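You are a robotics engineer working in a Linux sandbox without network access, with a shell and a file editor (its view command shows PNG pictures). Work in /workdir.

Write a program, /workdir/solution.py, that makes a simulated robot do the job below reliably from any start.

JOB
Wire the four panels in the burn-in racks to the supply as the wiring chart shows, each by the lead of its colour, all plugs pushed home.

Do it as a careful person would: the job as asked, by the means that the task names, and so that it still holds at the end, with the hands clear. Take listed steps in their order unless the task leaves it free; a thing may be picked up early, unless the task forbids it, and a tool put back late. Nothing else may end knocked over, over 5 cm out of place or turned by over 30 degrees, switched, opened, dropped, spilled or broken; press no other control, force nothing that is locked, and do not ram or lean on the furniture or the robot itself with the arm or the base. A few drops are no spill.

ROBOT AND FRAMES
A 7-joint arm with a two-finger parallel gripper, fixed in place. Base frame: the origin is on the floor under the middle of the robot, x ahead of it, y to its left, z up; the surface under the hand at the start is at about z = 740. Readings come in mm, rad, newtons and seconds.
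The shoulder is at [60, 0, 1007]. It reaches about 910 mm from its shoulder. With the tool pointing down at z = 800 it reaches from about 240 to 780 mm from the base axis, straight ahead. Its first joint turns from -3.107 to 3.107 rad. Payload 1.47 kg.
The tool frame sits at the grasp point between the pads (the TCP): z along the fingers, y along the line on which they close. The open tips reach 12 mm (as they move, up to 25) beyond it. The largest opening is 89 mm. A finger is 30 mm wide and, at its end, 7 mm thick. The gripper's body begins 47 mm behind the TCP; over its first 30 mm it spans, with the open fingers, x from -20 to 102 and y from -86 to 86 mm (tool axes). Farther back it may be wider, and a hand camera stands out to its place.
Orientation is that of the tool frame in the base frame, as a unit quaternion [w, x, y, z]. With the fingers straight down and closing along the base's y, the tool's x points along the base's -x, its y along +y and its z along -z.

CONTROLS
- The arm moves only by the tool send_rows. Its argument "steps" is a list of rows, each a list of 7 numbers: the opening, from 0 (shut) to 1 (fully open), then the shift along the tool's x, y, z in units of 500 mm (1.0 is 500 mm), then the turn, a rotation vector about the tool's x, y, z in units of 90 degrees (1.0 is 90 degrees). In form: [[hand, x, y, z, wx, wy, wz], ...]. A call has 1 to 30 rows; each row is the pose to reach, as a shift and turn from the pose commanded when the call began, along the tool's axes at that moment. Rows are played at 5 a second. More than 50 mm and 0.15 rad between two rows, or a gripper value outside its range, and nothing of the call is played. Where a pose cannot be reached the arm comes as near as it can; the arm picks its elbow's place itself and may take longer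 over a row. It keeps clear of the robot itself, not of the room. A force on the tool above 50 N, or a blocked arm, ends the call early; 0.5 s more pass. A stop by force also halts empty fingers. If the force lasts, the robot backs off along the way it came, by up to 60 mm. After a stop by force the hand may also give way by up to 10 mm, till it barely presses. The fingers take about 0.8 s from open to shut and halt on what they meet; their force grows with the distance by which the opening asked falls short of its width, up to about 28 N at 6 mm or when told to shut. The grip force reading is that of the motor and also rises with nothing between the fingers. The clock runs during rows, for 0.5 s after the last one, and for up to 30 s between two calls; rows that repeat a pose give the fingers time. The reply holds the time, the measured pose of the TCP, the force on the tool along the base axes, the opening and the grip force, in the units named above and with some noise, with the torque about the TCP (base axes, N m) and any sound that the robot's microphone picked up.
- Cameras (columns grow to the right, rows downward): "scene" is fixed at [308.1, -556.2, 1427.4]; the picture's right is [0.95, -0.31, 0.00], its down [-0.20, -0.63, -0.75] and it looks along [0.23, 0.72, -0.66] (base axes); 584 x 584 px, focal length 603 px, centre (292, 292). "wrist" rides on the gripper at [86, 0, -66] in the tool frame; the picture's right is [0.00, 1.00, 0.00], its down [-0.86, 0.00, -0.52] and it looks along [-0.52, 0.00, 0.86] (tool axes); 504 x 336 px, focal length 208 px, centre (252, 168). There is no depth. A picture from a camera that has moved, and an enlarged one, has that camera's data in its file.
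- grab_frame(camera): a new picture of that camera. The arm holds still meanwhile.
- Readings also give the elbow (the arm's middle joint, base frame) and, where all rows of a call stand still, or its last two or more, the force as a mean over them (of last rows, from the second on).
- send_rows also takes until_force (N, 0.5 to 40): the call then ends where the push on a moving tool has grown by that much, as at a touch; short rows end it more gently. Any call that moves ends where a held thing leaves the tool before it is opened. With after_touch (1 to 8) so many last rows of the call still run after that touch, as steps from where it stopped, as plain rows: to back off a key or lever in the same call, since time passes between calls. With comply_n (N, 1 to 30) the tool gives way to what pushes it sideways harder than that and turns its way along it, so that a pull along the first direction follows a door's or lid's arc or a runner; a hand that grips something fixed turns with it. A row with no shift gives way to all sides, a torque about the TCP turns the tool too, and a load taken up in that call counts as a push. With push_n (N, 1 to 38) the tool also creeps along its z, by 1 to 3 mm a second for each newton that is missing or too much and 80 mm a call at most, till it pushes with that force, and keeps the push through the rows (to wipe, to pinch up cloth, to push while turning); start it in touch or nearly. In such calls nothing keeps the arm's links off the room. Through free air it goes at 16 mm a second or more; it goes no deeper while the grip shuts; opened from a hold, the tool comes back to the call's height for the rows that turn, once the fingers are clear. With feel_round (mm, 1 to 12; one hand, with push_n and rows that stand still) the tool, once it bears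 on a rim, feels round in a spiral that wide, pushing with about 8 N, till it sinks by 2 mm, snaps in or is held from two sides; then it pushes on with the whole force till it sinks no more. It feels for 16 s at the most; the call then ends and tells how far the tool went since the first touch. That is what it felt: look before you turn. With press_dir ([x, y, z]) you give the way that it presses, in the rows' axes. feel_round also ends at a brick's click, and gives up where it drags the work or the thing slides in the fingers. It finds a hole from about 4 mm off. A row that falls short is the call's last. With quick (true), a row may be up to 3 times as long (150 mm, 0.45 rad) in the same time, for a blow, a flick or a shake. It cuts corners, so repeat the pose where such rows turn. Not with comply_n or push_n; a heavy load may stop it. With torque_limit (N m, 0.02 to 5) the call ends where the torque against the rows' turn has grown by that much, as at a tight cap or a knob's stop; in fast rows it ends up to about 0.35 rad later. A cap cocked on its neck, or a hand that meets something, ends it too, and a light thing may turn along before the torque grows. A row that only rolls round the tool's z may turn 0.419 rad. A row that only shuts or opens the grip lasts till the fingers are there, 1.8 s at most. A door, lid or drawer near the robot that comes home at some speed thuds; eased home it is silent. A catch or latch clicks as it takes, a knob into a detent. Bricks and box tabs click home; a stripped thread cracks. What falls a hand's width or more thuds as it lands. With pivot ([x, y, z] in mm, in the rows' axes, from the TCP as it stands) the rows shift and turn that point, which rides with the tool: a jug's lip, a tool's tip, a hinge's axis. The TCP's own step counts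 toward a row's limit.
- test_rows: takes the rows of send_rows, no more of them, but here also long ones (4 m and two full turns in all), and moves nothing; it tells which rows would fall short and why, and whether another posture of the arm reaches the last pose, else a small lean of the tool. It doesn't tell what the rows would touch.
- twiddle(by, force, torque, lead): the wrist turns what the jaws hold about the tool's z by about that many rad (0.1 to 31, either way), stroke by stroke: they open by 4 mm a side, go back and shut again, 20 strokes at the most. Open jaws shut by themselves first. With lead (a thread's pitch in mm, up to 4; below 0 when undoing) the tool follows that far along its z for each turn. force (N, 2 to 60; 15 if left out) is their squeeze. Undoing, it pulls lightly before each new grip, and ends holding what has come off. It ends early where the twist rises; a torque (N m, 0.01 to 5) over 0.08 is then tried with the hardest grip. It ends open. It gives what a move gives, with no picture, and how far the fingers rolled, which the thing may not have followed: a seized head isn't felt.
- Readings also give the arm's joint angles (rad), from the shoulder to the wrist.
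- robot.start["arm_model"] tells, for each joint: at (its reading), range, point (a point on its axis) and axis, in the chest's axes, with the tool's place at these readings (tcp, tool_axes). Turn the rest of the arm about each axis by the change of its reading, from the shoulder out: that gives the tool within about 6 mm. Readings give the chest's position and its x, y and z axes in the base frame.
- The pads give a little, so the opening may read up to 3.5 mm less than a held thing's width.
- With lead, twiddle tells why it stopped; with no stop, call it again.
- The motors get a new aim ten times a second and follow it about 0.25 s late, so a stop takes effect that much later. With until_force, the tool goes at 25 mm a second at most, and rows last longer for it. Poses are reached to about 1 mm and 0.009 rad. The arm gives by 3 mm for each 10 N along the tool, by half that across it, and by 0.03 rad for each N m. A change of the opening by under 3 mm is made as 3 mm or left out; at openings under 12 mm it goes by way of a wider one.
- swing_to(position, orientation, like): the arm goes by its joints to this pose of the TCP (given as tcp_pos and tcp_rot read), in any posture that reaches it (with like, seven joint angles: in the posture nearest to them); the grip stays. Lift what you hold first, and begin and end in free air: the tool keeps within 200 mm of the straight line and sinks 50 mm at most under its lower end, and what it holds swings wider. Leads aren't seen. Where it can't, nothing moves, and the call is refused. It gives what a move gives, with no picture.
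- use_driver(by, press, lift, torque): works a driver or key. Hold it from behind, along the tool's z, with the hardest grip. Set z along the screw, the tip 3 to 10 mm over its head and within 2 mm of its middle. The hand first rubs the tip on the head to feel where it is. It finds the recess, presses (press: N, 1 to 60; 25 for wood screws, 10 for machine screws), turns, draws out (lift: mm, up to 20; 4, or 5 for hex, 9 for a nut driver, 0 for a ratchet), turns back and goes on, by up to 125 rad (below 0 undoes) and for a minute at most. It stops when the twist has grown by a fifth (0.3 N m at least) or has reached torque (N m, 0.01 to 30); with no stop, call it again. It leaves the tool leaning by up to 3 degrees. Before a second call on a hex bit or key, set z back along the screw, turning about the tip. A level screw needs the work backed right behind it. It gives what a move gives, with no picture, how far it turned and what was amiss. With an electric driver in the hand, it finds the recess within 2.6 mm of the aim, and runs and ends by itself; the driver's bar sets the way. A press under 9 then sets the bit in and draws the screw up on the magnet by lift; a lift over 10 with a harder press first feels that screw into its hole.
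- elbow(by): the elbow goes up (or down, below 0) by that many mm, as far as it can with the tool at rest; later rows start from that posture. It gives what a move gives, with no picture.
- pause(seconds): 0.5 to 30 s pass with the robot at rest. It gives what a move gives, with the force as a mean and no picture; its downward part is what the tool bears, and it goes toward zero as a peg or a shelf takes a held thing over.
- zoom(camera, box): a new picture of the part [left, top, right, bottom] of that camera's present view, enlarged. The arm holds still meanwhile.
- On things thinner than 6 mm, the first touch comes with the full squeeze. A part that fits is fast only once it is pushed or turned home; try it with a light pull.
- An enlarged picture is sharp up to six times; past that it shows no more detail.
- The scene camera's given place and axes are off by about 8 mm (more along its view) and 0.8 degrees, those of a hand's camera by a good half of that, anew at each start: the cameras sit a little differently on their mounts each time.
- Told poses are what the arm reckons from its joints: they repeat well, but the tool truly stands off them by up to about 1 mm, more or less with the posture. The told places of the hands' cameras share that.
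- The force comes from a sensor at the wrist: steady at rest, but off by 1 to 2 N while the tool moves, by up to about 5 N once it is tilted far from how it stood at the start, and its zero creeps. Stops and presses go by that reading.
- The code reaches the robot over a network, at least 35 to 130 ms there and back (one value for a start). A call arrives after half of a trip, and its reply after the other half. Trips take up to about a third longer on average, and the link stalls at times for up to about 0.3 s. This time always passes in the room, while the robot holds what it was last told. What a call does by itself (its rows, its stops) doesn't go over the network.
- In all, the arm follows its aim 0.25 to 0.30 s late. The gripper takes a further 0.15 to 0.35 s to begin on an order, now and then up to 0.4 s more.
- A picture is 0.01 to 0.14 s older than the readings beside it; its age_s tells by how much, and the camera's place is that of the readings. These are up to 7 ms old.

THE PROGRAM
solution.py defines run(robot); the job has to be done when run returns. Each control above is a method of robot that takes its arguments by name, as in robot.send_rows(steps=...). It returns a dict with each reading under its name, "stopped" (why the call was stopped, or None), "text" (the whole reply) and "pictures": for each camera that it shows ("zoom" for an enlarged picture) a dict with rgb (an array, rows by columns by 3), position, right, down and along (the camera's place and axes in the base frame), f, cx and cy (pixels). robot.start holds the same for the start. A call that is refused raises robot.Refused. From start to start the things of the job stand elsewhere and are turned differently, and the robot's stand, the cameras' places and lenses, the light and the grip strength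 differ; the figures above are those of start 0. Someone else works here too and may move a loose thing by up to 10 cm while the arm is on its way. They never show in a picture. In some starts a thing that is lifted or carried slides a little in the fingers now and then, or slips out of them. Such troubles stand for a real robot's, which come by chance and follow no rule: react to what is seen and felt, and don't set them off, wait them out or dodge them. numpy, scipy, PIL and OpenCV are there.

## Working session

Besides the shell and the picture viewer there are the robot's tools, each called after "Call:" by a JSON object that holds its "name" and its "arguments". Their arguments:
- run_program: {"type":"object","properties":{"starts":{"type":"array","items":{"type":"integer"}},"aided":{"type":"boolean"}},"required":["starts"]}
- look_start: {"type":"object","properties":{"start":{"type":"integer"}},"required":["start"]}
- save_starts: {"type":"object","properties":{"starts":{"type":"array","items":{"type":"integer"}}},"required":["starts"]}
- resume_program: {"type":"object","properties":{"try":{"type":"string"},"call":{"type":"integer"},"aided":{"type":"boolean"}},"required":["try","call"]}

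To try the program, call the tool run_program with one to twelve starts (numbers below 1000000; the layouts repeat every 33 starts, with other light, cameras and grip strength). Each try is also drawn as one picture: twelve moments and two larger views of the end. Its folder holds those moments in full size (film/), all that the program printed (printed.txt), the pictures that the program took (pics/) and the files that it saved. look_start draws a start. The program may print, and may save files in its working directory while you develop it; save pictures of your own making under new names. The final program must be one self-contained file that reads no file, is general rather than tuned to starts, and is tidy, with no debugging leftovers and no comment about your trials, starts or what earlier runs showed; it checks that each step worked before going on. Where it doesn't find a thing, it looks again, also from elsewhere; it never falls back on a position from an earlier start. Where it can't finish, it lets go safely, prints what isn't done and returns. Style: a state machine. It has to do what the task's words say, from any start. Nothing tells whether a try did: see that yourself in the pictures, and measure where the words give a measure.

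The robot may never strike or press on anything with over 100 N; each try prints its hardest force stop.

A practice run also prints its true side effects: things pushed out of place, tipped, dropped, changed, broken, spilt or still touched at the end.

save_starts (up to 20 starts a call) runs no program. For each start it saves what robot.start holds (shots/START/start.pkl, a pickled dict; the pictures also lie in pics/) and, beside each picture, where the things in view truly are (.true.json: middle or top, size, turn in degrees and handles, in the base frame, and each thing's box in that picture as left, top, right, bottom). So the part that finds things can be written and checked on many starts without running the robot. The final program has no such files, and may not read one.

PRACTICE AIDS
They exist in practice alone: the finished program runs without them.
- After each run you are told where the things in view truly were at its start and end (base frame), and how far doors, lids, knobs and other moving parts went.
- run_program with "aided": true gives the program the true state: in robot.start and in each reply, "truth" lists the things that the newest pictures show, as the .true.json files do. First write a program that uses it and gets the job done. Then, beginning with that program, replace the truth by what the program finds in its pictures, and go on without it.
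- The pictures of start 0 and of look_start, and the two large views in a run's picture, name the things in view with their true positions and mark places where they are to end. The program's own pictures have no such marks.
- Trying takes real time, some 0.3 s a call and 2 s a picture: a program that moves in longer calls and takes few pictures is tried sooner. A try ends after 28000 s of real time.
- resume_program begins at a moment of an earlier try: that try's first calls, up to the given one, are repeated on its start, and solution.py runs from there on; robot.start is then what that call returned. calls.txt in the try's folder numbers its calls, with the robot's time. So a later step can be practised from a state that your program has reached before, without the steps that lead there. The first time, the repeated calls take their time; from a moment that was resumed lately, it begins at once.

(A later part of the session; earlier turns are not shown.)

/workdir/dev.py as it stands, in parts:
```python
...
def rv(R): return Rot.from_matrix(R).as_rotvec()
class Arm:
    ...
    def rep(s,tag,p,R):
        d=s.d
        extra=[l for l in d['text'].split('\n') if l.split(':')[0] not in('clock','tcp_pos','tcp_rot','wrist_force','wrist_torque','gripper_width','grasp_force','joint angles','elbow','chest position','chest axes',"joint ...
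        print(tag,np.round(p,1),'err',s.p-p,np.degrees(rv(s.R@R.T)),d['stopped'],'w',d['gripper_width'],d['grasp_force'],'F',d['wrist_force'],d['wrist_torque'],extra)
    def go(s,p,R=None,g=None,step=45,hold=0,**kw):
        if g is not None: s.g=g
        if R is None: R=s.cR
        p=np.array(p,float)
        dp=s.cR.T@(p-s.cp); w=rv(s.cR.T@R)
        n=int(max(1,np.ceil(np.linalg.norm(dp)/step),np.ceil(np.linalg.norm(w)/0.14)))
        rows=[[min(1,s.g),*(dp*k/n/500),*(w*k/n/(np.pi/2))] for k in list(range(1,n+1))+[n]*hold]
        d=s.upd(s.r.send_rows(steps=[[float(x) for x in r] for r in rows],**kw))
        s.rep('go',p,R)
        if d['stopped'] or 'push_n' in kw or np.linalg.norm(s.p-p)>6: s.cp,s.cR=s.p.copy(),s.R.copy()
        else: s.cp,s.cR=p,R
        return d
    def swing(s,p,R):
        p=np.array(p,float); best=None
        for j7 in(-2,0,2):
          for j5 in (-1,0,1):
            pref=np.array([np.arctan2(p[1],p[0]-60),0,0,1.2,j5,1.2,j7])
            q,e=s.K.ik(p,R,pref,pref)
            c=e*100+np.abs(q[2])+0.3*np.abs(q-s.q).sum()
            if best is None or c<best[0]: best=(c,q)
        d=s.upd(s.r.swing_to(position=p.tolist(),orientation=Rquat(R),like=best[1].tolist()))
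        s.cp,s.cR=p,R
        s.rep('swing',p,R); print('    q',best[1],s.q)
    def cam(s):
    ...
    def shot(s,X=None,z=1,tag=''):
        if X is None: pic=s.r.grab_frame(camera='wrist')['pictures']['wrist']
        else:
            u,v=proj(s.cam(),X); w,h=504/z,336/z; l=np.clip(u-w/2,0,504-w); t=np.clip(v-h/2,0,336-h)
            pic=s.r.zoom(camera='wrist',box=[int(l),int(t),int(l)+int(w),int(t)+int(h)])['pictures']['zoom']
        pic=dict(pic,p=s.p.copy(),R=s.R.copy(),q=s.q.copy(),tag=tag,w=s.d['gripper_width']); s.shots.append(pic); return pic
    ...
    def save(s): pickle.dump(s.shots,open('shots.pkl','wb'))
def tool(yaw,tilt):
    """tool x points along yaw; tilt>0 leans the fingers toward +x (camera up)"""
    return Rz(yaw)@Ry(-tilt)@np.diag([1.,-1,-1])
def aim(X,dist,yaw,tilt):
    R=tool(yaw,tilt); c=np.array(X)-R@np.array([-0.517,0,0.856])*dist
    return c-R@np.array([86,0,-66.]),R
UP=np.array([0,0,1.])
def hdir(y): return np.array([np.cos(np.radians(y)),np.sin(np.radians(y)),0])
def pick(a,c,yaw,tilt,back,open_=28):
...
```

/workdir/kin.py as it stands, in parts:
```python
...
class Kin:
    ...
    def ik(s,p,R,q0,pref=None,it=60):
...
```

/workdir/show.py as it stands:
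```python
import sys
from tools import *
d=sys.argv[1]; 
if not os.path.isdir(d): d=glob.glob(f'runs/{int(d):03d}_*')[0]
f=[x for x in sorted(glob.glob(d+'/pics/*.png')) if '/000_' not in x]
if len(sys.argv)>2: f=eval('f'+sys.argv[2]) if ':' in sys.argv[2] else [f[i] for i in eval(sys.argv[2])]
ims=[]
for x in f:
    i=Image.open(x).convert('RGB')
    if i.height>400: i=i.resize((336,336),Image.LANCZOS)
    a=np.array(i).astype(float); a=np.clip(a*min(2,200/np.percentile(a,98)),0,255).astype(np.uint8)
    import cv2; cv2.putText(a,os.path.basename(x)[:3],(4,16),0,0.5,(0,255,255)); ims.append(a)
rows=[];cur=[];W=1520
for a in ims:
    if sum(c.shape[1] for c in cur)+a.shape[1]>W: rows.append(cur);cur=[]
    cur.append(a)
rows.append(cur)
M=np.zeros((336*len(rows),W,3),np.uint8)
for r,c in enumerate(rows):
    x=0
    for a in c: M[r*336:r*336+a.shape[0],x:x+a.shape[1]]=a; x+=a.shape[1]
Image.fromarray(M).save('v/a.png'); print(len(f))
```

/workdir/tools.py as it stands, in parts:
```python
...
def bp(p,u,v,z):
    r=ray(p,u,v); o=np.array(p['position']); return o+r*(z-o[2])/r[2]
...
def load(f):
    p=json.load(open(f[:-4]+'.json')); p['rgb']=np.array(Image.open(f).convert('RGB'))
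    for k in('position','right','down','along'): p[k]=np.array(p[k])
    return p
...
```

View /workdir/v/a.png

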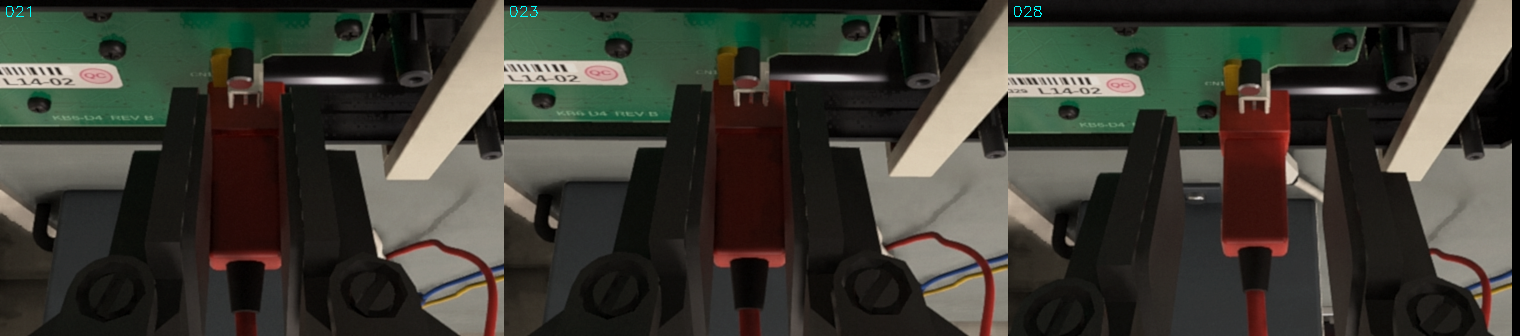

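Call:
{"name": "run_program", "arguments": {"starts": [0], "aided": true}}

```text
start 0: the program ran to its end; ended at 74 s after 51 calls; force stops 0; side effects: none; picture: runs/008_start0/film.png
truly, at the start (base frame, mm): red test lead middle [572.0, 33.0, 742.0]; flat red plug middle [533.0, -225.0, 746.0], turned -122.0 degrees; round red plug middle [609.0, 292.0, 746.0], turned -7.0 degrees; yellow test lead middle [483.0, 270.0, 742.0]; flat yellow plug middle [524.0, 527.0, 746.0], turned -150.0 degrees; round yellow plug middle [442.0, 11.0, 746.0], turned -7.0 degrees; blue test lead middle [481.0, 99.0, 742.0]; flat blue plug middle [430.0, -157.0, 746.0], turned -135.0 degrees; round blue plug middle [532.0, 356.0, 746.0], turned -10.0 degrees; white test lead middle [595.0, 208.0, 743.0]; flat white plug middle [567.0, 464.0, 746.0], turned 15.0 degrees; round white plug middle [677.0, -38.0, 746.0], turned -160.0 degrees
truly, at the end (base frame, mm): red test lead middle [572.0, 33.0, 742.0]; flat red plug middle [533.0, -225.0, 746.0], turned -115.0 degrees; round red plug middle [609.0, 292.0, 746.0], turned 0.0 degrees; yellow test lead middle [508.0, 261.0, 743.0]; round yellow plug middle [634.0, 79.0, 749.0], turned -13.0 degrees; blue test lead middle [587.0, -49.0, 775.0]; flat blue plug middle [686.0, -206.0, 789.0], turned 89.0 degrees; round blue plug middle [530.0, 194.0, 746.0], turned -165.0 degrees; white test lead middle [595.0, 208.0, 743.0]; round white plug middle [677.0, -38.0, 746.0], turned -160.0 degrees; wiring chart middle [882.0, 126.0, 908.0], turned -87.0 degrees
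0.41 0.04 0.41] None w 29.9 0.0 F [-0.5, 1.1, -0.5] [-0.19, -0.07, 0.03] []
swing [442.5  13.9 839. ] err [-0.05 -0.35 -0.09] [-0.06 -0.17  0.13] None w 29.9 0.0 F [-0.5, 0.9, -0.5] [-0.15, -0.06, 0.04] []
    q [ 0.26  0.09  0.02  2.35 -0.56  1.02  2.4 ] [ 0.3   0.09 -0.03  2.35 -0.56  1.02  2.4 ]
go [442.5  13.9 784. ] err [-0.35 -0.05  0.41] [-0.06 -0.17  0.13] None w 26.8 0.1 F [-0.6, 0.6, -0.5] [-0.11, -0.07, 0.06] []
go [442.5  13.9 769. ] err [0.35 0.15 0.41] [-0.06 -0.17  0.13] None w 27.3 0.1 F [-1.3, 0.0, 1.6] [-0.11, -0.03, 0.06] []
go [442.5  13.9 769. ] err [0.45 0.35 0.71] [-0.06 -0.17  0.13] None w 12.1 28.0 F [-0.3, 1.1, 0.1] [-0.11, -0.09, 0.05] ['mean force: [-0.57, 0.86, 0.3]']
go [442.5  13.9 809. ] err [-0.45  0.35 -0.09] [-0.13 -0.08  0.11] None w 12.1 28.0 F [-0.7, 1.0, -0.9] [-0.17, -0.09, 0.07] []
go [442.5  13.9 879. ] err [-0.75 -0.05 -0.59] [-0.13 -0.08  0.11] None w 12.1 27.7 F [-0.6, 0.7, -0.6] [-0.11, -0.06, 0.04] []
go [569.7 106.5 844. ] err [ 0.81 -0.35 -0.2 ] [ 0.18 -0.13 -0.02] None w 12.1 27.9 F [1.0, 0.3, -0.4] [-0.05, 0.1, -0.03] []
go [624.7 105.9 804. ] err [-0.29  0.17 -0.7 ] [ 0.07 -0.13 -0.05] None w 12.1 28.1 F [1.1, 0.4, -0.7] [-0.06, 0.1, -0.03] []
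go [642.7 105.7 804. ] err [-13.19  -1.23  -0.7 ] [ 0.07 -0.02 -0.05] stopped in row 1: the force on the tool changed by as much as was asked; the commanded pose now lies on the row's line, as far along as the tool got w 12.1 28.0 F [0.7, 0.5, -0.4] [-0.08, 0.15, -0.05] ["stopped in row 1: the force on the tool changed by as much as was asked; the commanded pose now lies on the row's line, as far along as the tool got"]
left [-10.19  -1.26  -0.7 ]
go [629.5 104.5 803.3] err [  0.3 -12.6   1.1] [-3.51  0.24  0.72] None w 12.1 28.2 F [-8.9, 4.1, 3.3] [0.01, 0.17, 0.07] ['mean force: [-7.03, 0.1, 0.86]', 'the tool went since the first touch: [0.1, -14.4, 0.6]']
left [ -9.89 -13.86   0.4 ]
go [614.8  92.1 804.4] err [ 4.2  -4.37 -1.  ] [-0.3  -0.27 -0.66] None w 12.1 28.0 F [1.1, 0.8, -0.5] [-0.1, 0.12, -0.07] []
left [-20.69 -18.06  -0.6 ]
go [634.   87.5 803.4] err [-4.2  -0.53 -1.8 ] [-0.14  0.36  0.07] None w 12.1 27.8 F [-7.2, -0.1, 1.7] [-0.13, 0.14, -0.03] []
left [ -9.89 -18.76  -2.4 ]
go [634.   87.5 803.4] err [-4.4  -0.63 -1.7 ] [-0.14  0.36  0.07] None w 24.9 0.1 F [0.8, 0.6, -0.4] [-0.1, 0.14, -0.06] ['mean force: [0.58, 0.57, -0.37]']
go [634.   87.5 863.4] err [-0.9  -0.63 -1.  ] [0.22 0.14 0.06] None w 24.9 0.1 F [0.7, 0.8, -0.6] [-0.09, 0.06, -0.06] []
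```

```bash
cd /workdir; sed -n 8,24p runs/008_start0/printed.txt | cut -c1-330;  python3 show.py 8 '[4,5,6,7,8,9,10,11,12,14,15,16,17]'; cat runs/008_start0/calls.txt | tr '\n' ';' | sed 's/send_rows/sr/g'
```

```text
go [ 600. -200.  900.] err [ 0.5 -0.1  0.2] [ 0.23 -0.23 -0.11] None w 15.2 28.1 F [-0.2, -0.1, -0.3] [0.02, -0.05, -0.01] []
go [ 686.6 -186.9  868.2] err [ 0.37  0.56 -0.35] [-0.18  0.25  0.08] None w 15.2 27.8 F [-0.4, 0.9, -0.7] [-0.14, -0.05, 0.03] []
go [ 686.6 -186.9  810.2] err [-0.33 -0.14  0.25] [-0.15  0.03 -0.11] None w 15.2 28.0 F [-0.4, 0.8, -1.1] [-0.17, -0.05, 0.03] []
go [ 686.6 -186.9  795.2] err [ 0.17 -0.34 11.05] [-0.15  0.03 -0.11] stopped in row 1: the force on the tool changed by as much as was asked; the commanded pose now lies on the row's line, as far along as the tool got w 15.2 27.4 F [-0.3, 1.0, 0.0] [-0.23, -0.07, 0.03] ["stopped in row 1: the force on the tool changed by as muc
left [ 0.17 -0.34  8.05]
go [ 686.8 -187.2  806.3] err [-0.8  1.4 -8.3] [-2.87 -0.17  0.55] stopped in row 3: it sank and bears again, or is held from two sides; the commanded pose is now the measured one w 15.2 27.6 F [0.4, 0.4, 0.5] [-0.14, -0.04, 0.06] ['mean force: [-1.21, 1.35, 7.07]', 'the tool went since the first touch: [-1.3, 1.2, -7.1]', 'hear
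left [-0.63  1.06 -0.25]
go [ 686.  -185.8  813. ] err [ -0.4   0.1 -13.7] [ 0.   -0.05 -0.16] stopped in row 1: the force on the tool changed by as much as was asked; the commanded pose now lies on the row's line, as far along as the tool got w 15.2 28.2 F [-1.3, 1.7, 1.6] [-0.23, -0.01, -0.02] ["stopped in row 1: the force on the tool changed by as mu
left [-1.03  1.16  1.05]
go [ 685.6 -185.7  784.3] err [ 0.7  0.1 13.7] [-0.26 -0.15 -0.21] stopped in row 1: the force on the tool changed by as much as was asked; the commanded pose now lies on the row's line, as far along as the tool got w 15.2 27.2 F [-0.4, 1.2, 0.3] [-0.17, -0.06, 0.04] ["stopped in row 1: the force on the tool changed by as much a
left [-0.33  1.26 -0.25]
go [ 686.3 -185.6  798. ] err [-0.1 -0.1  0. ] [ 0.51 -0.16  0.05] None w 29.9 0.1 F [-0.5, 1.0, -0.8] [-0.19, -0.06, 0.05] ['mean force: [-0.44, 1.03, -0.51]']
go [ 686.2 -163.6  831.4] err [-0.02 -0.35 -0.04] [ 0.41 -0.12  0.46] None w 29.9 0.1 F [-0.2, 0.9, -0.7] [-0.16, -0.03, 0.01] []
go [ 686.2 -163.6  911.4] err [-0.22 -0.85 -0.14] [0.41 0.04 0.41] None w 29.9 0.0 F [-0.5, 1.1, -0.5] [-0.19, -0.07, 0.03] []
swing [442.5  13.9 839. ] err [-0.05 -0.35 -0.09] [-0.06 -0.17  0.13] None w 29.9 0.0 F [-0.5, 0.9, -0.5] [-0.15, -0.06, 0.04] []
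    q [ 0.26  0.09  0.02  2.35 -0.56  1.02  2.4 ] [ 0.3   0.09 -0.03  2.35 -0.56  1.02  2.4 ]
go [442.5  13.9 784. ] err [-0.35 -0.05  0.41] [-0.06 -0.17  0.13] None w 26.8 0.1 F [-0.6, 0.6, -0.5] [-0.11, -0.07, 0.06] []
13
1 6.5 s swing_to;2 8.1 s sr;3 8.2 s zoom;4 9.0 s sr;5 10.9 s sr;6 11.0 s zoom;7 11.1 s zoom;8 11.9 s sr;9 12.0 s zoom;10 13.0 s sr;11 16.7 s sr;12 19.7 s sr;13 20.9 s sr;14 21.0 s zoom;15 21.1 s zoom;16 22.3 s sr;17 30.6 s sr;18 30.7 s zoom;19 31.8 s sr;20 31.9 s zoom;21 33.2 s sr;22 34.8 s sr;23 35.8 s sr;24 35.9 s zoom;25 36.0 s zoom;26 37.2 s sr;27 42.3 s swing_to;28 43.9 s sr;29 44.0 s zoom;30 44.8 s sr;31 46.5 s sr;32 46.6 s zoom;33 46.6 s zoom;34 47.6 s sr;35 47.8 s zoom;36 48.8 s sr;37 52.2 s sr;38 53.4 s sr;39 53.5 s zoom;40 53.6 s zoom;41 54.8 s sr;42 68.0 s sr;43 68.1 s zoom;44 68.2 s zoom;45 69.5 s sr;46 69.6 s zoom;47 70.8 s sr;48 72.9 s sr;49 74.0 s sr;50 74.0 s zoom;51 74.2 s zoom;
```

View /workdir/v/a.png

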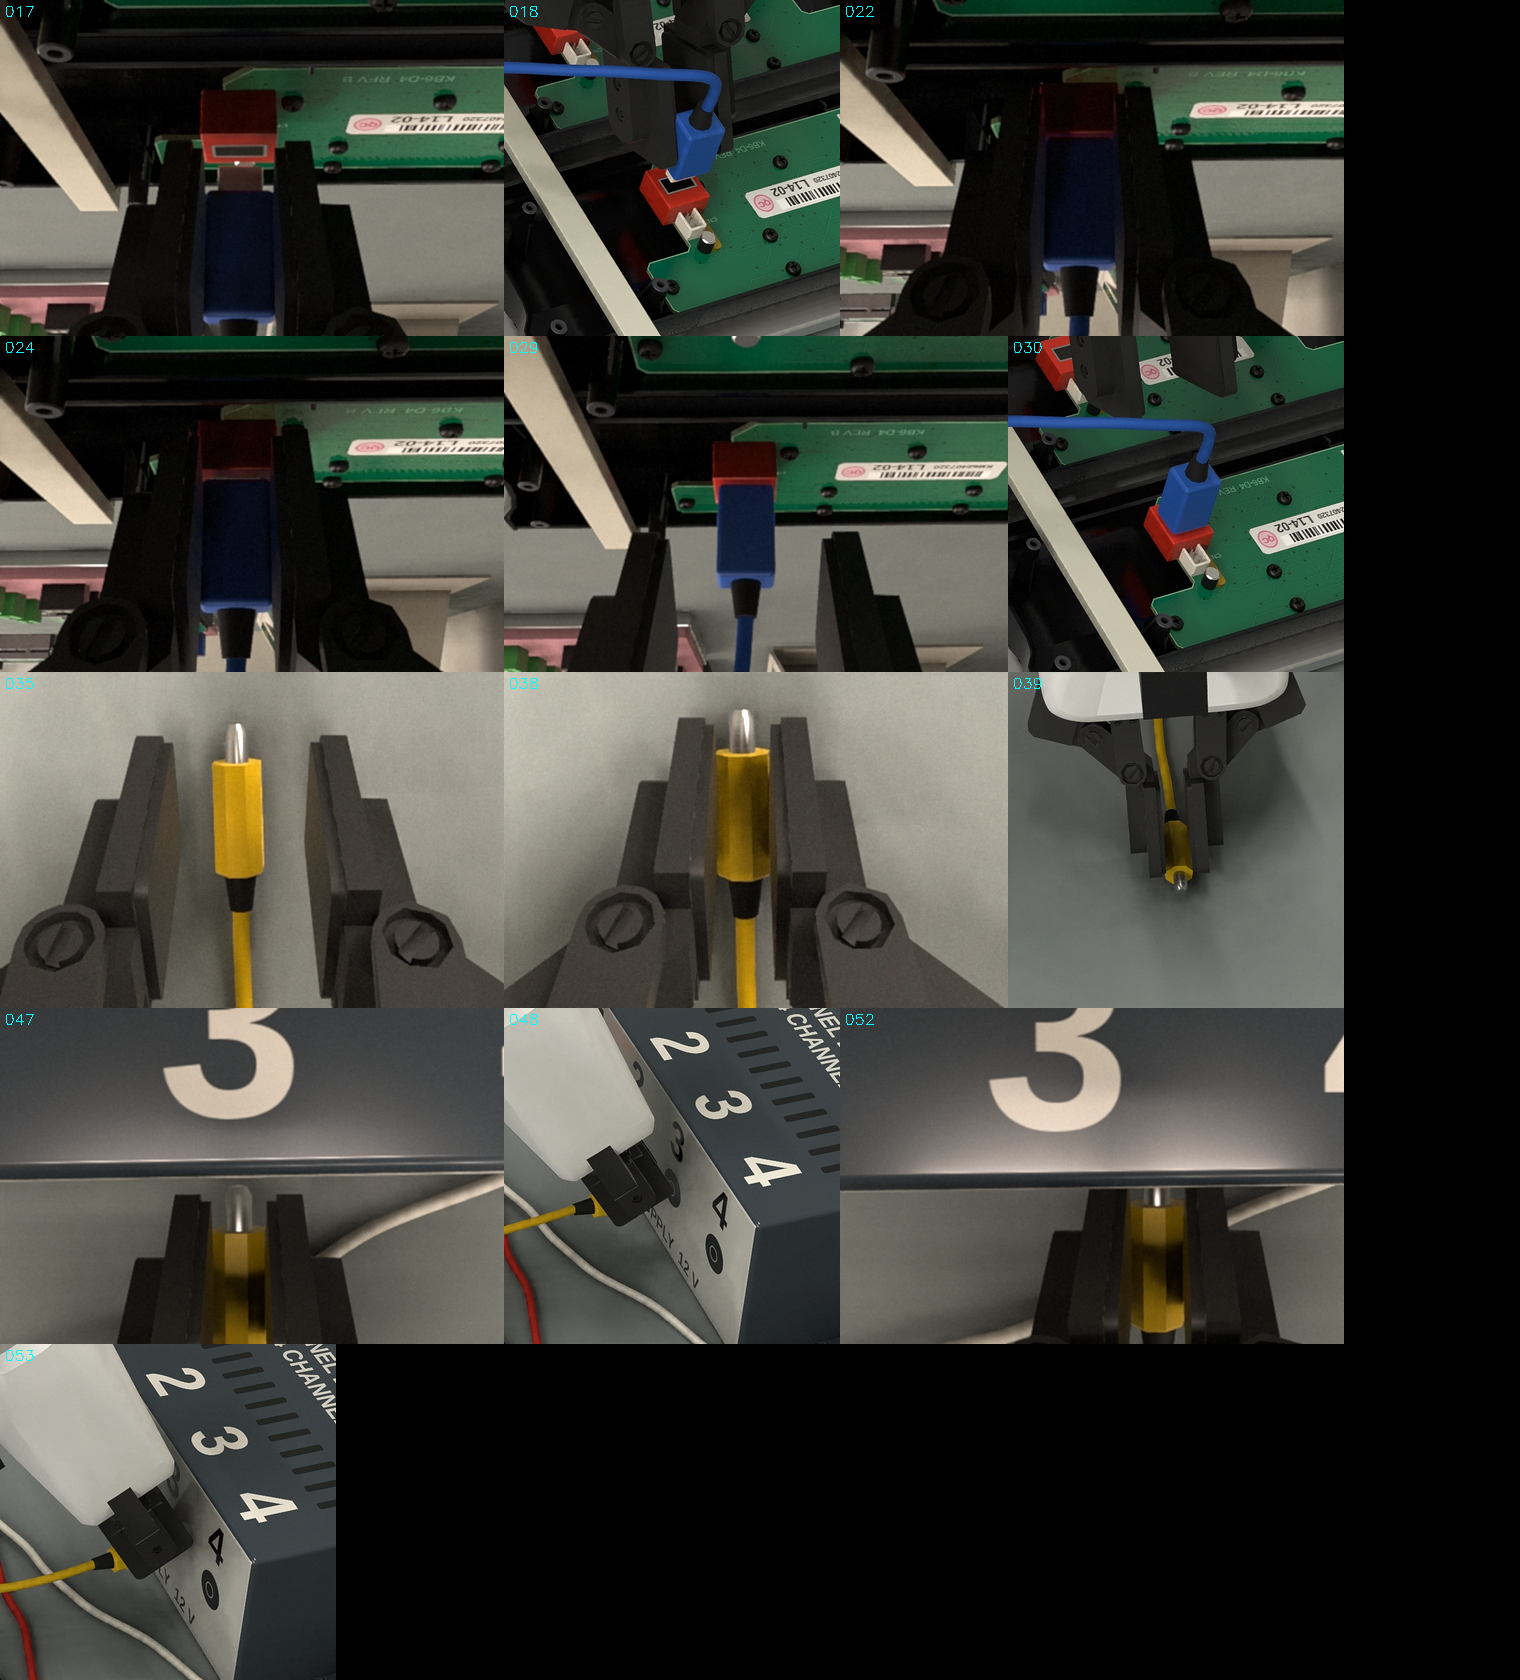

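```bash
cd /workdir; python3 - <<'E'
s=open('dev.py').read()
s=s.replace("print(tag,np.round(p,1)","if getattr(s,'quiet',0): return\n        print(tag,np.round(p,1)")
s=s.replace("""        if d['stopped'] or 'push_n' in kw or np.linalg.norm(s.p-p)>6: s.cp,s.cR=s.p.copy(),s.R.copy()
""","""        if d['stopped'] and 'row\\'s line' in d['stopped']:
            e=p-s.cp; k=np.clip((s.p-s.cp)@e/(e@e),0,1); s.cp=s.cp+k*e
        elif d['stopped'] or 'push_n' in kw: s.cp,s.cR=s.p.copy(),s.R.copy()
""")
s+='''
def trial(a,home,R,f,off,tilt=(0,0,0),tip=None,**kw):
    a.quiet=1
    Rt=Rot.from_rotvec(np.radians(tilt)).as_matrix(); R2=Rt@R; h=tip+Rt@(home-tip)+off
    a.go(h-f*15,R2); a.go(h-f*15+(a.cp-a.p)*(np.linalg.norm(a.cp-a.p)>2),R2); a.cp=h-f*15
    a.go(h+f*3,until_force=3); t=a.p-home; t0=a.d['clock']; R0=a.R
    k=dict(push_n=20,feel_round=4,press_dir=(a.cR.T@f).tolist()); k.update(kw)
    if k.get('pivot'): k['pivot']=(a.R.T@(tip+t+f*0-a.p)).tolist()
    d=a.go(a.cp,hold=2,**k)
    print('off',off,tilt,kw,'touch',t,'end',a.p-home,np.degrees(rv(a.R@R0.T)),'%.1fs'%(d['clock']-t0),d.get('heard'),(d['stopped'] or '')[17:50],d['wrist_force'])
    F=[]
    if (a.p-home)@f>-3:
      for i in range(4):
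        d=a.go(a.cp-f*1.5,hold=2); F.append((round(float((a.p-home)@f),1),round(float(np.array(d['mean force'])@f),1),d.get('heard')))
      print('     pull',F)
    a.go(a.cp-f*15,step=8)
'''
open('dev.py','w').write(s)
E
cat kin.py dev.py > solution.py; cat >> solution.py <<'E'
def run(robot):
    a=Arm(robot); a.quiet=1
    c,P=pick(a,[442,11,746],-100.5,0,5); c[1]=0
    a.go(a.cp+UP*70)
    S=np.array([656.1,105.58,780.3]); f=hdir(-0.64); u=UP
    R=np.stack([f,np.cross(u,f),u],1)@P.T
    home=S-f*13-R@c
    a.go(home-f*70+UP*40,R); a.go(home-f*30); a.shot(a.p+R@c,4,'above')
    for off,tilt,kw in [((0,0,0),(0,0,0),{}),((0,2,0),(0,0,0),{}),((0,0,2.5),(0,0,0),{}),((0,-2.5,-2.5),(0,0,0),{}),((0,1,1),(0,6,0),{}),((0,1,1),(0,-6,0),{}),((0,1,1),(0,0,6),{}),((0,4,0),(0,0,0),dict(feel_round=6)),((0,0,0),(0,0,0),dict(pivot=1))]:
        trial(a,home,R,f,np.array(off),tilt,S,**kw); a.shot(a.p+a.R@c,4,'t')
    a.save()
E
```

```text
(no output)
```

Call:
{"name": "run_program", "arguments": {"starts": [0], "aided": true}}

```text
start 0: the program ran to its end; ended at 170 s after 103 calls; force stops 0; side effects: burn yellow lead b is still touched; picture: runs/009_start0/film.png
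truly, at the start (base frame, mm): red test lead middle [572.0, 33.0, 742.0]; flat red plug middle [533.0, -225.0, 746.0], turned -122.0 degrees; round red plug middle [609.0, 292.0, 746.0], turned -7.0 degrees; yellow test lead middle [483.0, 270.0, 742.0]; flat yellow plug middle [524.0, 527.0, 746.0], turned -150.0 degrees; round yellow plug middle [442.0, 11.0, 746.0], turned -7.0 degrees; blue test lead middle [481.0, 99.0, 742.0]; flat blue plug middle [430.0, -157.0, 746.0], turned -135.0 degrees; round blue plug middle [532.0, 356.0, 746.0], turned -10.0 degrees; white test lead middle [595.0, 208.0, 743.0]; flat white plug middle [567.0, 464.0, 746.0], turned 15.0 degrees; round white plug middle [677.0, -38.0, 746.0], turned -160.0 degrees
truly, at the end (base frame, mm): red test lead middle [572.0, 33.0, 742.0]; flat red plug middle [533.0, -225.0, 746.0], turned -122.0 degrees; round red plug middle [609.0, 292.0, 746.0], turned -7.0 degrees; yellow test lead middle [501.0, 263.0, 750.0]; flat yellow plug middle [521.0, 508.0, 746.0], turned -17.0 degrees; round yellow plug middle [622.0, 106.0, 780.0], turned 81.0 degrees; blue test lead middle [481.0, 99.0, 742.0]; flat blue plug middle [430.0, -157.0, 746.0], turned -163.0 degrees; round blue plug middle [532.0, 356.0, 746.0], turned -10.0 degrees; white test lead middle [595.0, 208.0, 743.0]; flat white plug middle [567.0, 464.0, 746.0], turned 15.0 degrees; round white plug middle [677.0, -38.0, 746.0], turned -160.0 degrees; wiring chart middle [882.0, 126.0, 908.0], turned -87.0 degrees
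    q [ 0.05 -0.06 -0.01  2.54 -0.    0.67  1.8 ] [ 0.17 -0.06 -0.13  2.53 -0.01  0.67  1.8 ]
off [0 0 0] (0, 0, 0) {} touch [-9.65  0.72 -0.19] end [0.75 0.52 0.91] [-0.31  3.67  0.57] 4.5s snap  it sank and bears again, or is h [-0.9, -0.1, -0.3]
     pull [(0.7, 1.9, None), (0.6, 5.5, None), (-0.8, 7.0, None), (-2.2, 7.1, None)]
off [0 2 0] (0, 0, 0) {} touch [-9.35  0.92 -0.79] end [1.05 0.42 0.51] [0.15 3.21 0.91] 3.5s snap  it sank and bears again, or is h [-1.3, -1.2, 0.1]
     pull [(1.0, 2.1, None), (0.9, 5.6, None), (-0.9, 6.7, None), (-2.1, 6.7, None)]
off [0.  0.  2.5] (0, 0, 0) {} touch [-9.55  0.32 -0.19] end [0.85 0.42 0.31] [-0.56  2.41  0.01] 3.6s snap  it sank and bears again, or is h [-2.3, 0.2, -0.4]
     pull [(0.7, 1.8, None), (0.7, 5.2, None), (-0.4, 6.6, None), (-1.5, 6.6, None)]
off [ 0.  -2.5 -2.5] (0, 0, 0) {} touch [-9.35 -1.58 -2.99] end [1.15 0.22 0.31] [0.02 3.09 0.23] 5.6s snap  it sank and bears again, or is h [-1.3, 0.5, 0.2]
     pull [(1.1, 2.1, None), (1.0, 5.5, None), (-0.3, 6.8, None), (-1.5, 6.9, None)]
off [0 1 1] (0, 6, 0) {} touch [-6.85  0.52  1.41] end [-0.85  0.42  2.91] [-0.18  4.84  0.47] 11.0s None  it sank and bears again, or is h [-2.3, -0.3, 0.7]
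     pull [(-1.0, 1.8, None), (-1.4, 4.1, None), (-4.7, 0.7, None), (-6.6, -0.9, None)]
off [0 1 1] (0, -6, 0) {} touch [-11.15   1.02  -2.79] end [ 0.15  0.72 -0.39] [-0.89  4.71  0.17] 15.0s snap  it sank and bears again, or is h [-2.4, 0.4, -1.9]
     pull [(0.0, 0.6, None), (-0.1, 5.8, None), (-1.5, 6.9, None), (-2.8, 6.9, None)]
off [0 1 1] (0, 0, 6) {} touch [-7.65 -2.18 -0.49] end [-1.55 -2.88  2.81] [1.13 7.75 1.15] 16.0s None  it sank and bears again, or is h [-2.3, -0.4, -0.5]
     pull [(-2.3, -0.2, None), (-5.0, -1.7, None), (-5.8, -1.2, None), (-7.4, -0.6, None)]
off [0 4 0] (0, 0, 0) {'feel_round': 6} touch [-8.75  3.32 -0.09] end [1.65 0.32 1.01] [-0.21  3.21  0.57] 6.4s snap  it sank and bears again, or is h [-1.6, -0.2, 0.0]
     pull [(1.6, 2.0, None), (1.6, 5.4, None), (-0.1, 6.7, None), (-1.6, 6.8, None)]
off [0 0 0] (0, 0, 0) {'pivot': 1} touch [-8.65  0.62 -0.29] end [1.15 0.32 0.31] [0.01 1.61 0.34] 4.6s snap  it sank and bears again, or is h [-1.0, -0.2, 0.2]
     pull [(1.1, 2.3, None), (1.1, 5.7, None), (-0.6, 6.9, None), (-1.8, 7.0, None)]
```

```bash
cd /workdir; cat > t1.py <<'E'
from tools import *
from scipy import ndimage as ndi
np.set_printoptions(precision=0,suppress=True,linewidth=170)
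for s in range(20):
    p=load(f'shots/{s}/pics/000_scene.png'); im=p['rgb'].astype(float)
    T=json.load(open(f'shots/{s}/pics/000_scene.true.json'))['things']
    red=(im[...,0]-np.maximum(im[...,1],im[...,2]))/(im[...,0]+15)>0.35
    gr=(im[...,1]-im[...,0])/(im[...,1]+15)>0.35; gr&=im[...,1]>im[...,2]
    lab,n=ndi.label(ndi.binary_closing(red)); out=[]
    for i in range(1,n+1):
        k=lab==i
        if k.sum()<8 or (ndi.binary_dilation(k,iterations=4)&gr).sum()<5: continue
        v,u=ndi.center_of_mass(k); X=bp(p,u+.5,v+.5,770)
        if X[1]>-400: out.append(X[:2])
    out.sort(key=lambda x:-x[1]); print(s,*out)
E
python3 t1.py
cat > t2.py <<'E'
from kin import *
import pickle
np.set_printoptions(precision=2,suppress=True,linewidth=170)
exec(open('dev.py').read())
K=Kin(pickle.load(open('shots/0/start.pkl','rb')))
def ins(S,side,a,up=0):
    t=np.radians(a); h=12*np.sin(t)+21*np.cos(t)+4-5.2
    back=(21*np.sin(t)-12*np.cos(t))+4/np.sin(t)+9.8/np.tan(t)-11.5
    f=-UP;u=hdir(side); R=np.stack([f,np.cross(u,f),u],1)@tool(0,a)
    return np.array(S)+UP*(12.5+back+up)+u*h,R
for name,S,side in [('A',[687,484,775.5],-90),('A+',[705,505,775.5],-90),('B',[687,402,775.5],-90),('C',[687,-125,775.5],-90),('D',[687,-206,775.5],-90),('D+',[705,-240,775.5],-90),('D',[687,-206,775.5],90)]:
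    for a in (45,50,55,60,65):
        o=[]
        for up in (0,40):
            p,R=ins(S,side,a,up); pref=np.array([np.arctan2(p[1],p[0]-60),0.8,0,1.2,0,1.2,-np.radians(side)])
            q,e=K.ik(p,R,pref,pref); o.append((q,round(e*300,1)))
        print(name,a,*o[0],o[1][0][3].round(2),o[1][1])
E
python3 t2.py
```

```text
0 [681. 472.] [682. 394.] [ 682. -129.] [ 682. -211.]
1 [689. 436.] [689. 355.] [ 689. -176.] [ 689. -259.]
2 [660. 427.] [661. 346.] [ 664. -177.] [ 664. -258.]
3 [664. 502.] [664. 423.] [664. -94.] [ 664. -175.]
4 [687. 477.] [686. 396.] [ 684. -130.] [ 683. -211.]
5 [743. 489.] [744. 405.] [ 743. -134.] [ 743. -217.]
6 [679. 407.] [ 677. -123.] [ 676. -205.]
7 [683. 455.] [688. 387.] [ 692. -135.] [ 692. -218.]
8 [671. 476.] [671. 395.] [ 673. -132.] [ 673. -215.]
9 [701. 488.] [702. 406.] [ 693. -145.] [ 691. -230.]
10 [677. 471.] [678. 390.] [ 683. -133.] [ 684. -215.]
11 [710. 530.] [710. 445.] [708. -98.] [ 708. -182.]
12 [695. 490.] [696. 407.] [ 691. -150.] [ 690. -235.]
13 [676. 480.] [675. 399.] [ 672. -119.] [ 672. -200.]
14 [646. 470.] [647. 389.] [ 655. -130.] [ 656. -210.]
15 [728. 477.] [730. 395.] [ 720. -154.] [ 718. -239.]
16 [680. 487.] [681. 405.] [ 683. -127.] [ 683. -211.]
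17 [675. 468.] [676. 391.] [ 675. -130.] [ 675. -211.]
18 [682. 473.] [681. 392.] [ 677. -132.] [ 677. -213.]
19 [685. 502.] [685. 419.] [ 683. -117.] [ 683. -200.]
A 45 [0.32 1.16 0.35 0.98 0.58 0.76 1.6 ] 0.0 1.0 0.0
A 50 [0.37 1.17 0.29 0.93 0.51 0.81 1.7 ] 0.0 0.94 0.0
A 55 [0.42 1.19 0.23 0.85 0.43 0.87 1.8 ] 0.0 0.85 0.0
A 60 [0.46 1.23 0.18 0.72 0.35 0.96 1.9 ] 0.0 0.71 0.0
A 65 [0.49 1.38 0.24 0.42 0.16 1.13 2.03] 0.4 0.55 1.4
A+ 45 [0.38 1.36 0.36 0.61 0.47 0.9  1.73] 0.1 0.66 0.0
A+ 50 [0.37 1.41 0.53 0.52 0.14 0.94 1.88] 1.8 0.37 0.9
A+ 55 [0.44 1.46 0.47 0.36 0.08 1.05 1.96] 21.6 0.36 21.0
A+ 60 [0.45 1.36 0.33 0.51 0.15 1.03 1.99] 24.7 0.52 24.9
A+ 65 [0.48 1.31 0.25 0.57 0.14 1.05 2.04] 31.7 0.58 32.4
B 45 [0.16 1.01 0.35 1.25 0.67 0.76 1.43] 0.0 1.26 0.0
B 50 [0.22 1.   0.29 1.22 0.59 0.77 1.52] 0.0 1.23 0.0
B 55 [0.27 0.99 0.24 1.19 0.52 0.8  1.62] 0.0 1.19 0.0
B 60 [0.33 1.   0.18 1.14 0.44 0.84 1.71] 0.0 1.13 0.0
B 65 [0.38 1.02 0.13 1.07 0.37 0.9  1.8 ] 0.0 1.06 0.0
C 45 [-0.62  1.19  0.35  0.83  0.37  1.51  1.05] 0.0 0.83 0.0
C 50 [-0.6   1.11  0.32  0.94  0.35  1.42  1.05] 0.0 0.93 0.0
C 55 [-0.57  1.04  0.28  1.03  0.32  1.35  1.06] 0.0 1.02 0.0
C 60 [-0.53  0.98  0.25  1.11  0.29  1.27  1.08] 0.0 1.09 0.0
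C 65 [-0.5   0.93  0.22  1.18  0.25  1.21  1.11] 0.0 1.16 0.0
D 45 [-0.75  1.29  0.49  0.68  0.17  1.62  1.06] 30.3 0.66 31.6
D 50 [-0.71  1.26  0.45  0.69  0.16  1.58  1.06] 18.7 0.67 20.7
D 55 [-0.69  1.22  0.43  0.74  0.12  1.52  1.08] 6.3 0.76 8.2
D 60 [-0.59  1.24  0.27  0.64  0.21  1.53  1.06] 0.1 0.56 0.1
D 65 [-0.58  1.12  0.23  0.83  0.18  1.4   1.07] 0.0 0.78 0.0
D+ 45 [-0.74  1.35  0.49  0.55  0.13  1.69  1.06] 70.5 0.53 72.4
D+ 50 [-0.71  1.33  0.44  0.56  0.13  1.65  1.06] 58.1 0.53 60.7
D+ 55 [-0.67  1.3   0.39  0.57  0.12  1.61  1.06] 45.8 0.54 49.1
D+ 60 [-0.63  1.28  0.34  0.57  0.11  1.56  1.07] 33.8 0.54 37.6
D+ 65 [-0.6   1.26  0.28  0.58  0.1   1.52  1.08] 22.1 0.55 26.5
D 45 [ 0.16  0.86 -0.32  1.47 -0.7   0.93 -1.16] 0.0 1.48 0.0
D 50 [ 0.11  0.83 -0.28  1.48 -0.64  0.9  -1.23] 0.0 1.48 0.0
D 55 [ 0.06  0.81 -0.25  1.48 -0.57  0.88 -1.3 ] 0.0 1.48 0.0
D 60 [ 0.01  0.79 -0.2   1.48 -0.5   0.87 -1.38] 0.0 1.47 0.0
D 65 [-0.05  0.78 -0.16  1.47 -0.42  0.87 -1.46] 0.0 1.45 0.0
```

```bash
cd /workdir; cat kin.py dev.py > solution.py; cat >> solution.py <<'E'
def run(robot):
    a=Arm(robot); a.quiet=1
    T={t['name']:t for t in robot.start['truth']}
    def view(X,d,y,t,z,tag,g=None):
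        p,R=aim(X,d,y,t)
        try: a.swing(p,R)
        except robot.Refused as e: print('refused',tag,p,e); return
        if g is not None: a.go(p,R,g=g)
        if z=='top':
            pic=robot.zoom(camera='wrist',box=[102,0,402,200])['pictures']['zoom']; a.shots.append(dict(pic,p=a.p.copy(),R=a.R.copy(),q=a.q.copy(),tag=tag,w=a.d['gripper_width']))
        else: a.shot(X if z>1 else None,z,tag)
    import builtins; pr=builtins.print
    view([560,130,740],480,0,50,1,'over',g=1)
    a.shot([870,130,900],2,'chart0')
    view([880,130,900],400,0,80,1.6,'chart')
    S=np.array([657,130,780.]);CD=np.array([687,-166,775.]);AB=np.array([687,443,775.])
    view(S,250,0,72,2,'supply')
    view([370,-90,740],400,0,31,'top','scan'); view([370,130,740],400,0,31,'top','scan'); view([370,350,740],400,0,31,'top','scan')
    view(AB,250,90,45,2,'AB'); view(S,240,140,-12,2,'supply'); view(CD,240,90,-12,2,'CD')
    view(CD,250,-90,45,2,'CD'); view(S,240,-140,-12,2,'supply'); view(AB,240,-90,-12,2,'AB')
    for n,t in T.items():
        if 'plug' in n:
            c=np.array(t['centre']); L=T[n.split()[1]+' test lead']; e=np.array(L['corners']); e=e[np.linalg.norm(e-c,axis=1).argmin()]
            yaw=np.degrees(np.arctan2(*(c-e)[1::-1]))
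            view(c,210,yaw,31,2.5,n)
    a.shots.append(T); a.save()
E
sed -i "s/; print('    q',best\[1\],s.q)//" solution.py dev.py
```

```text
(no output)
```

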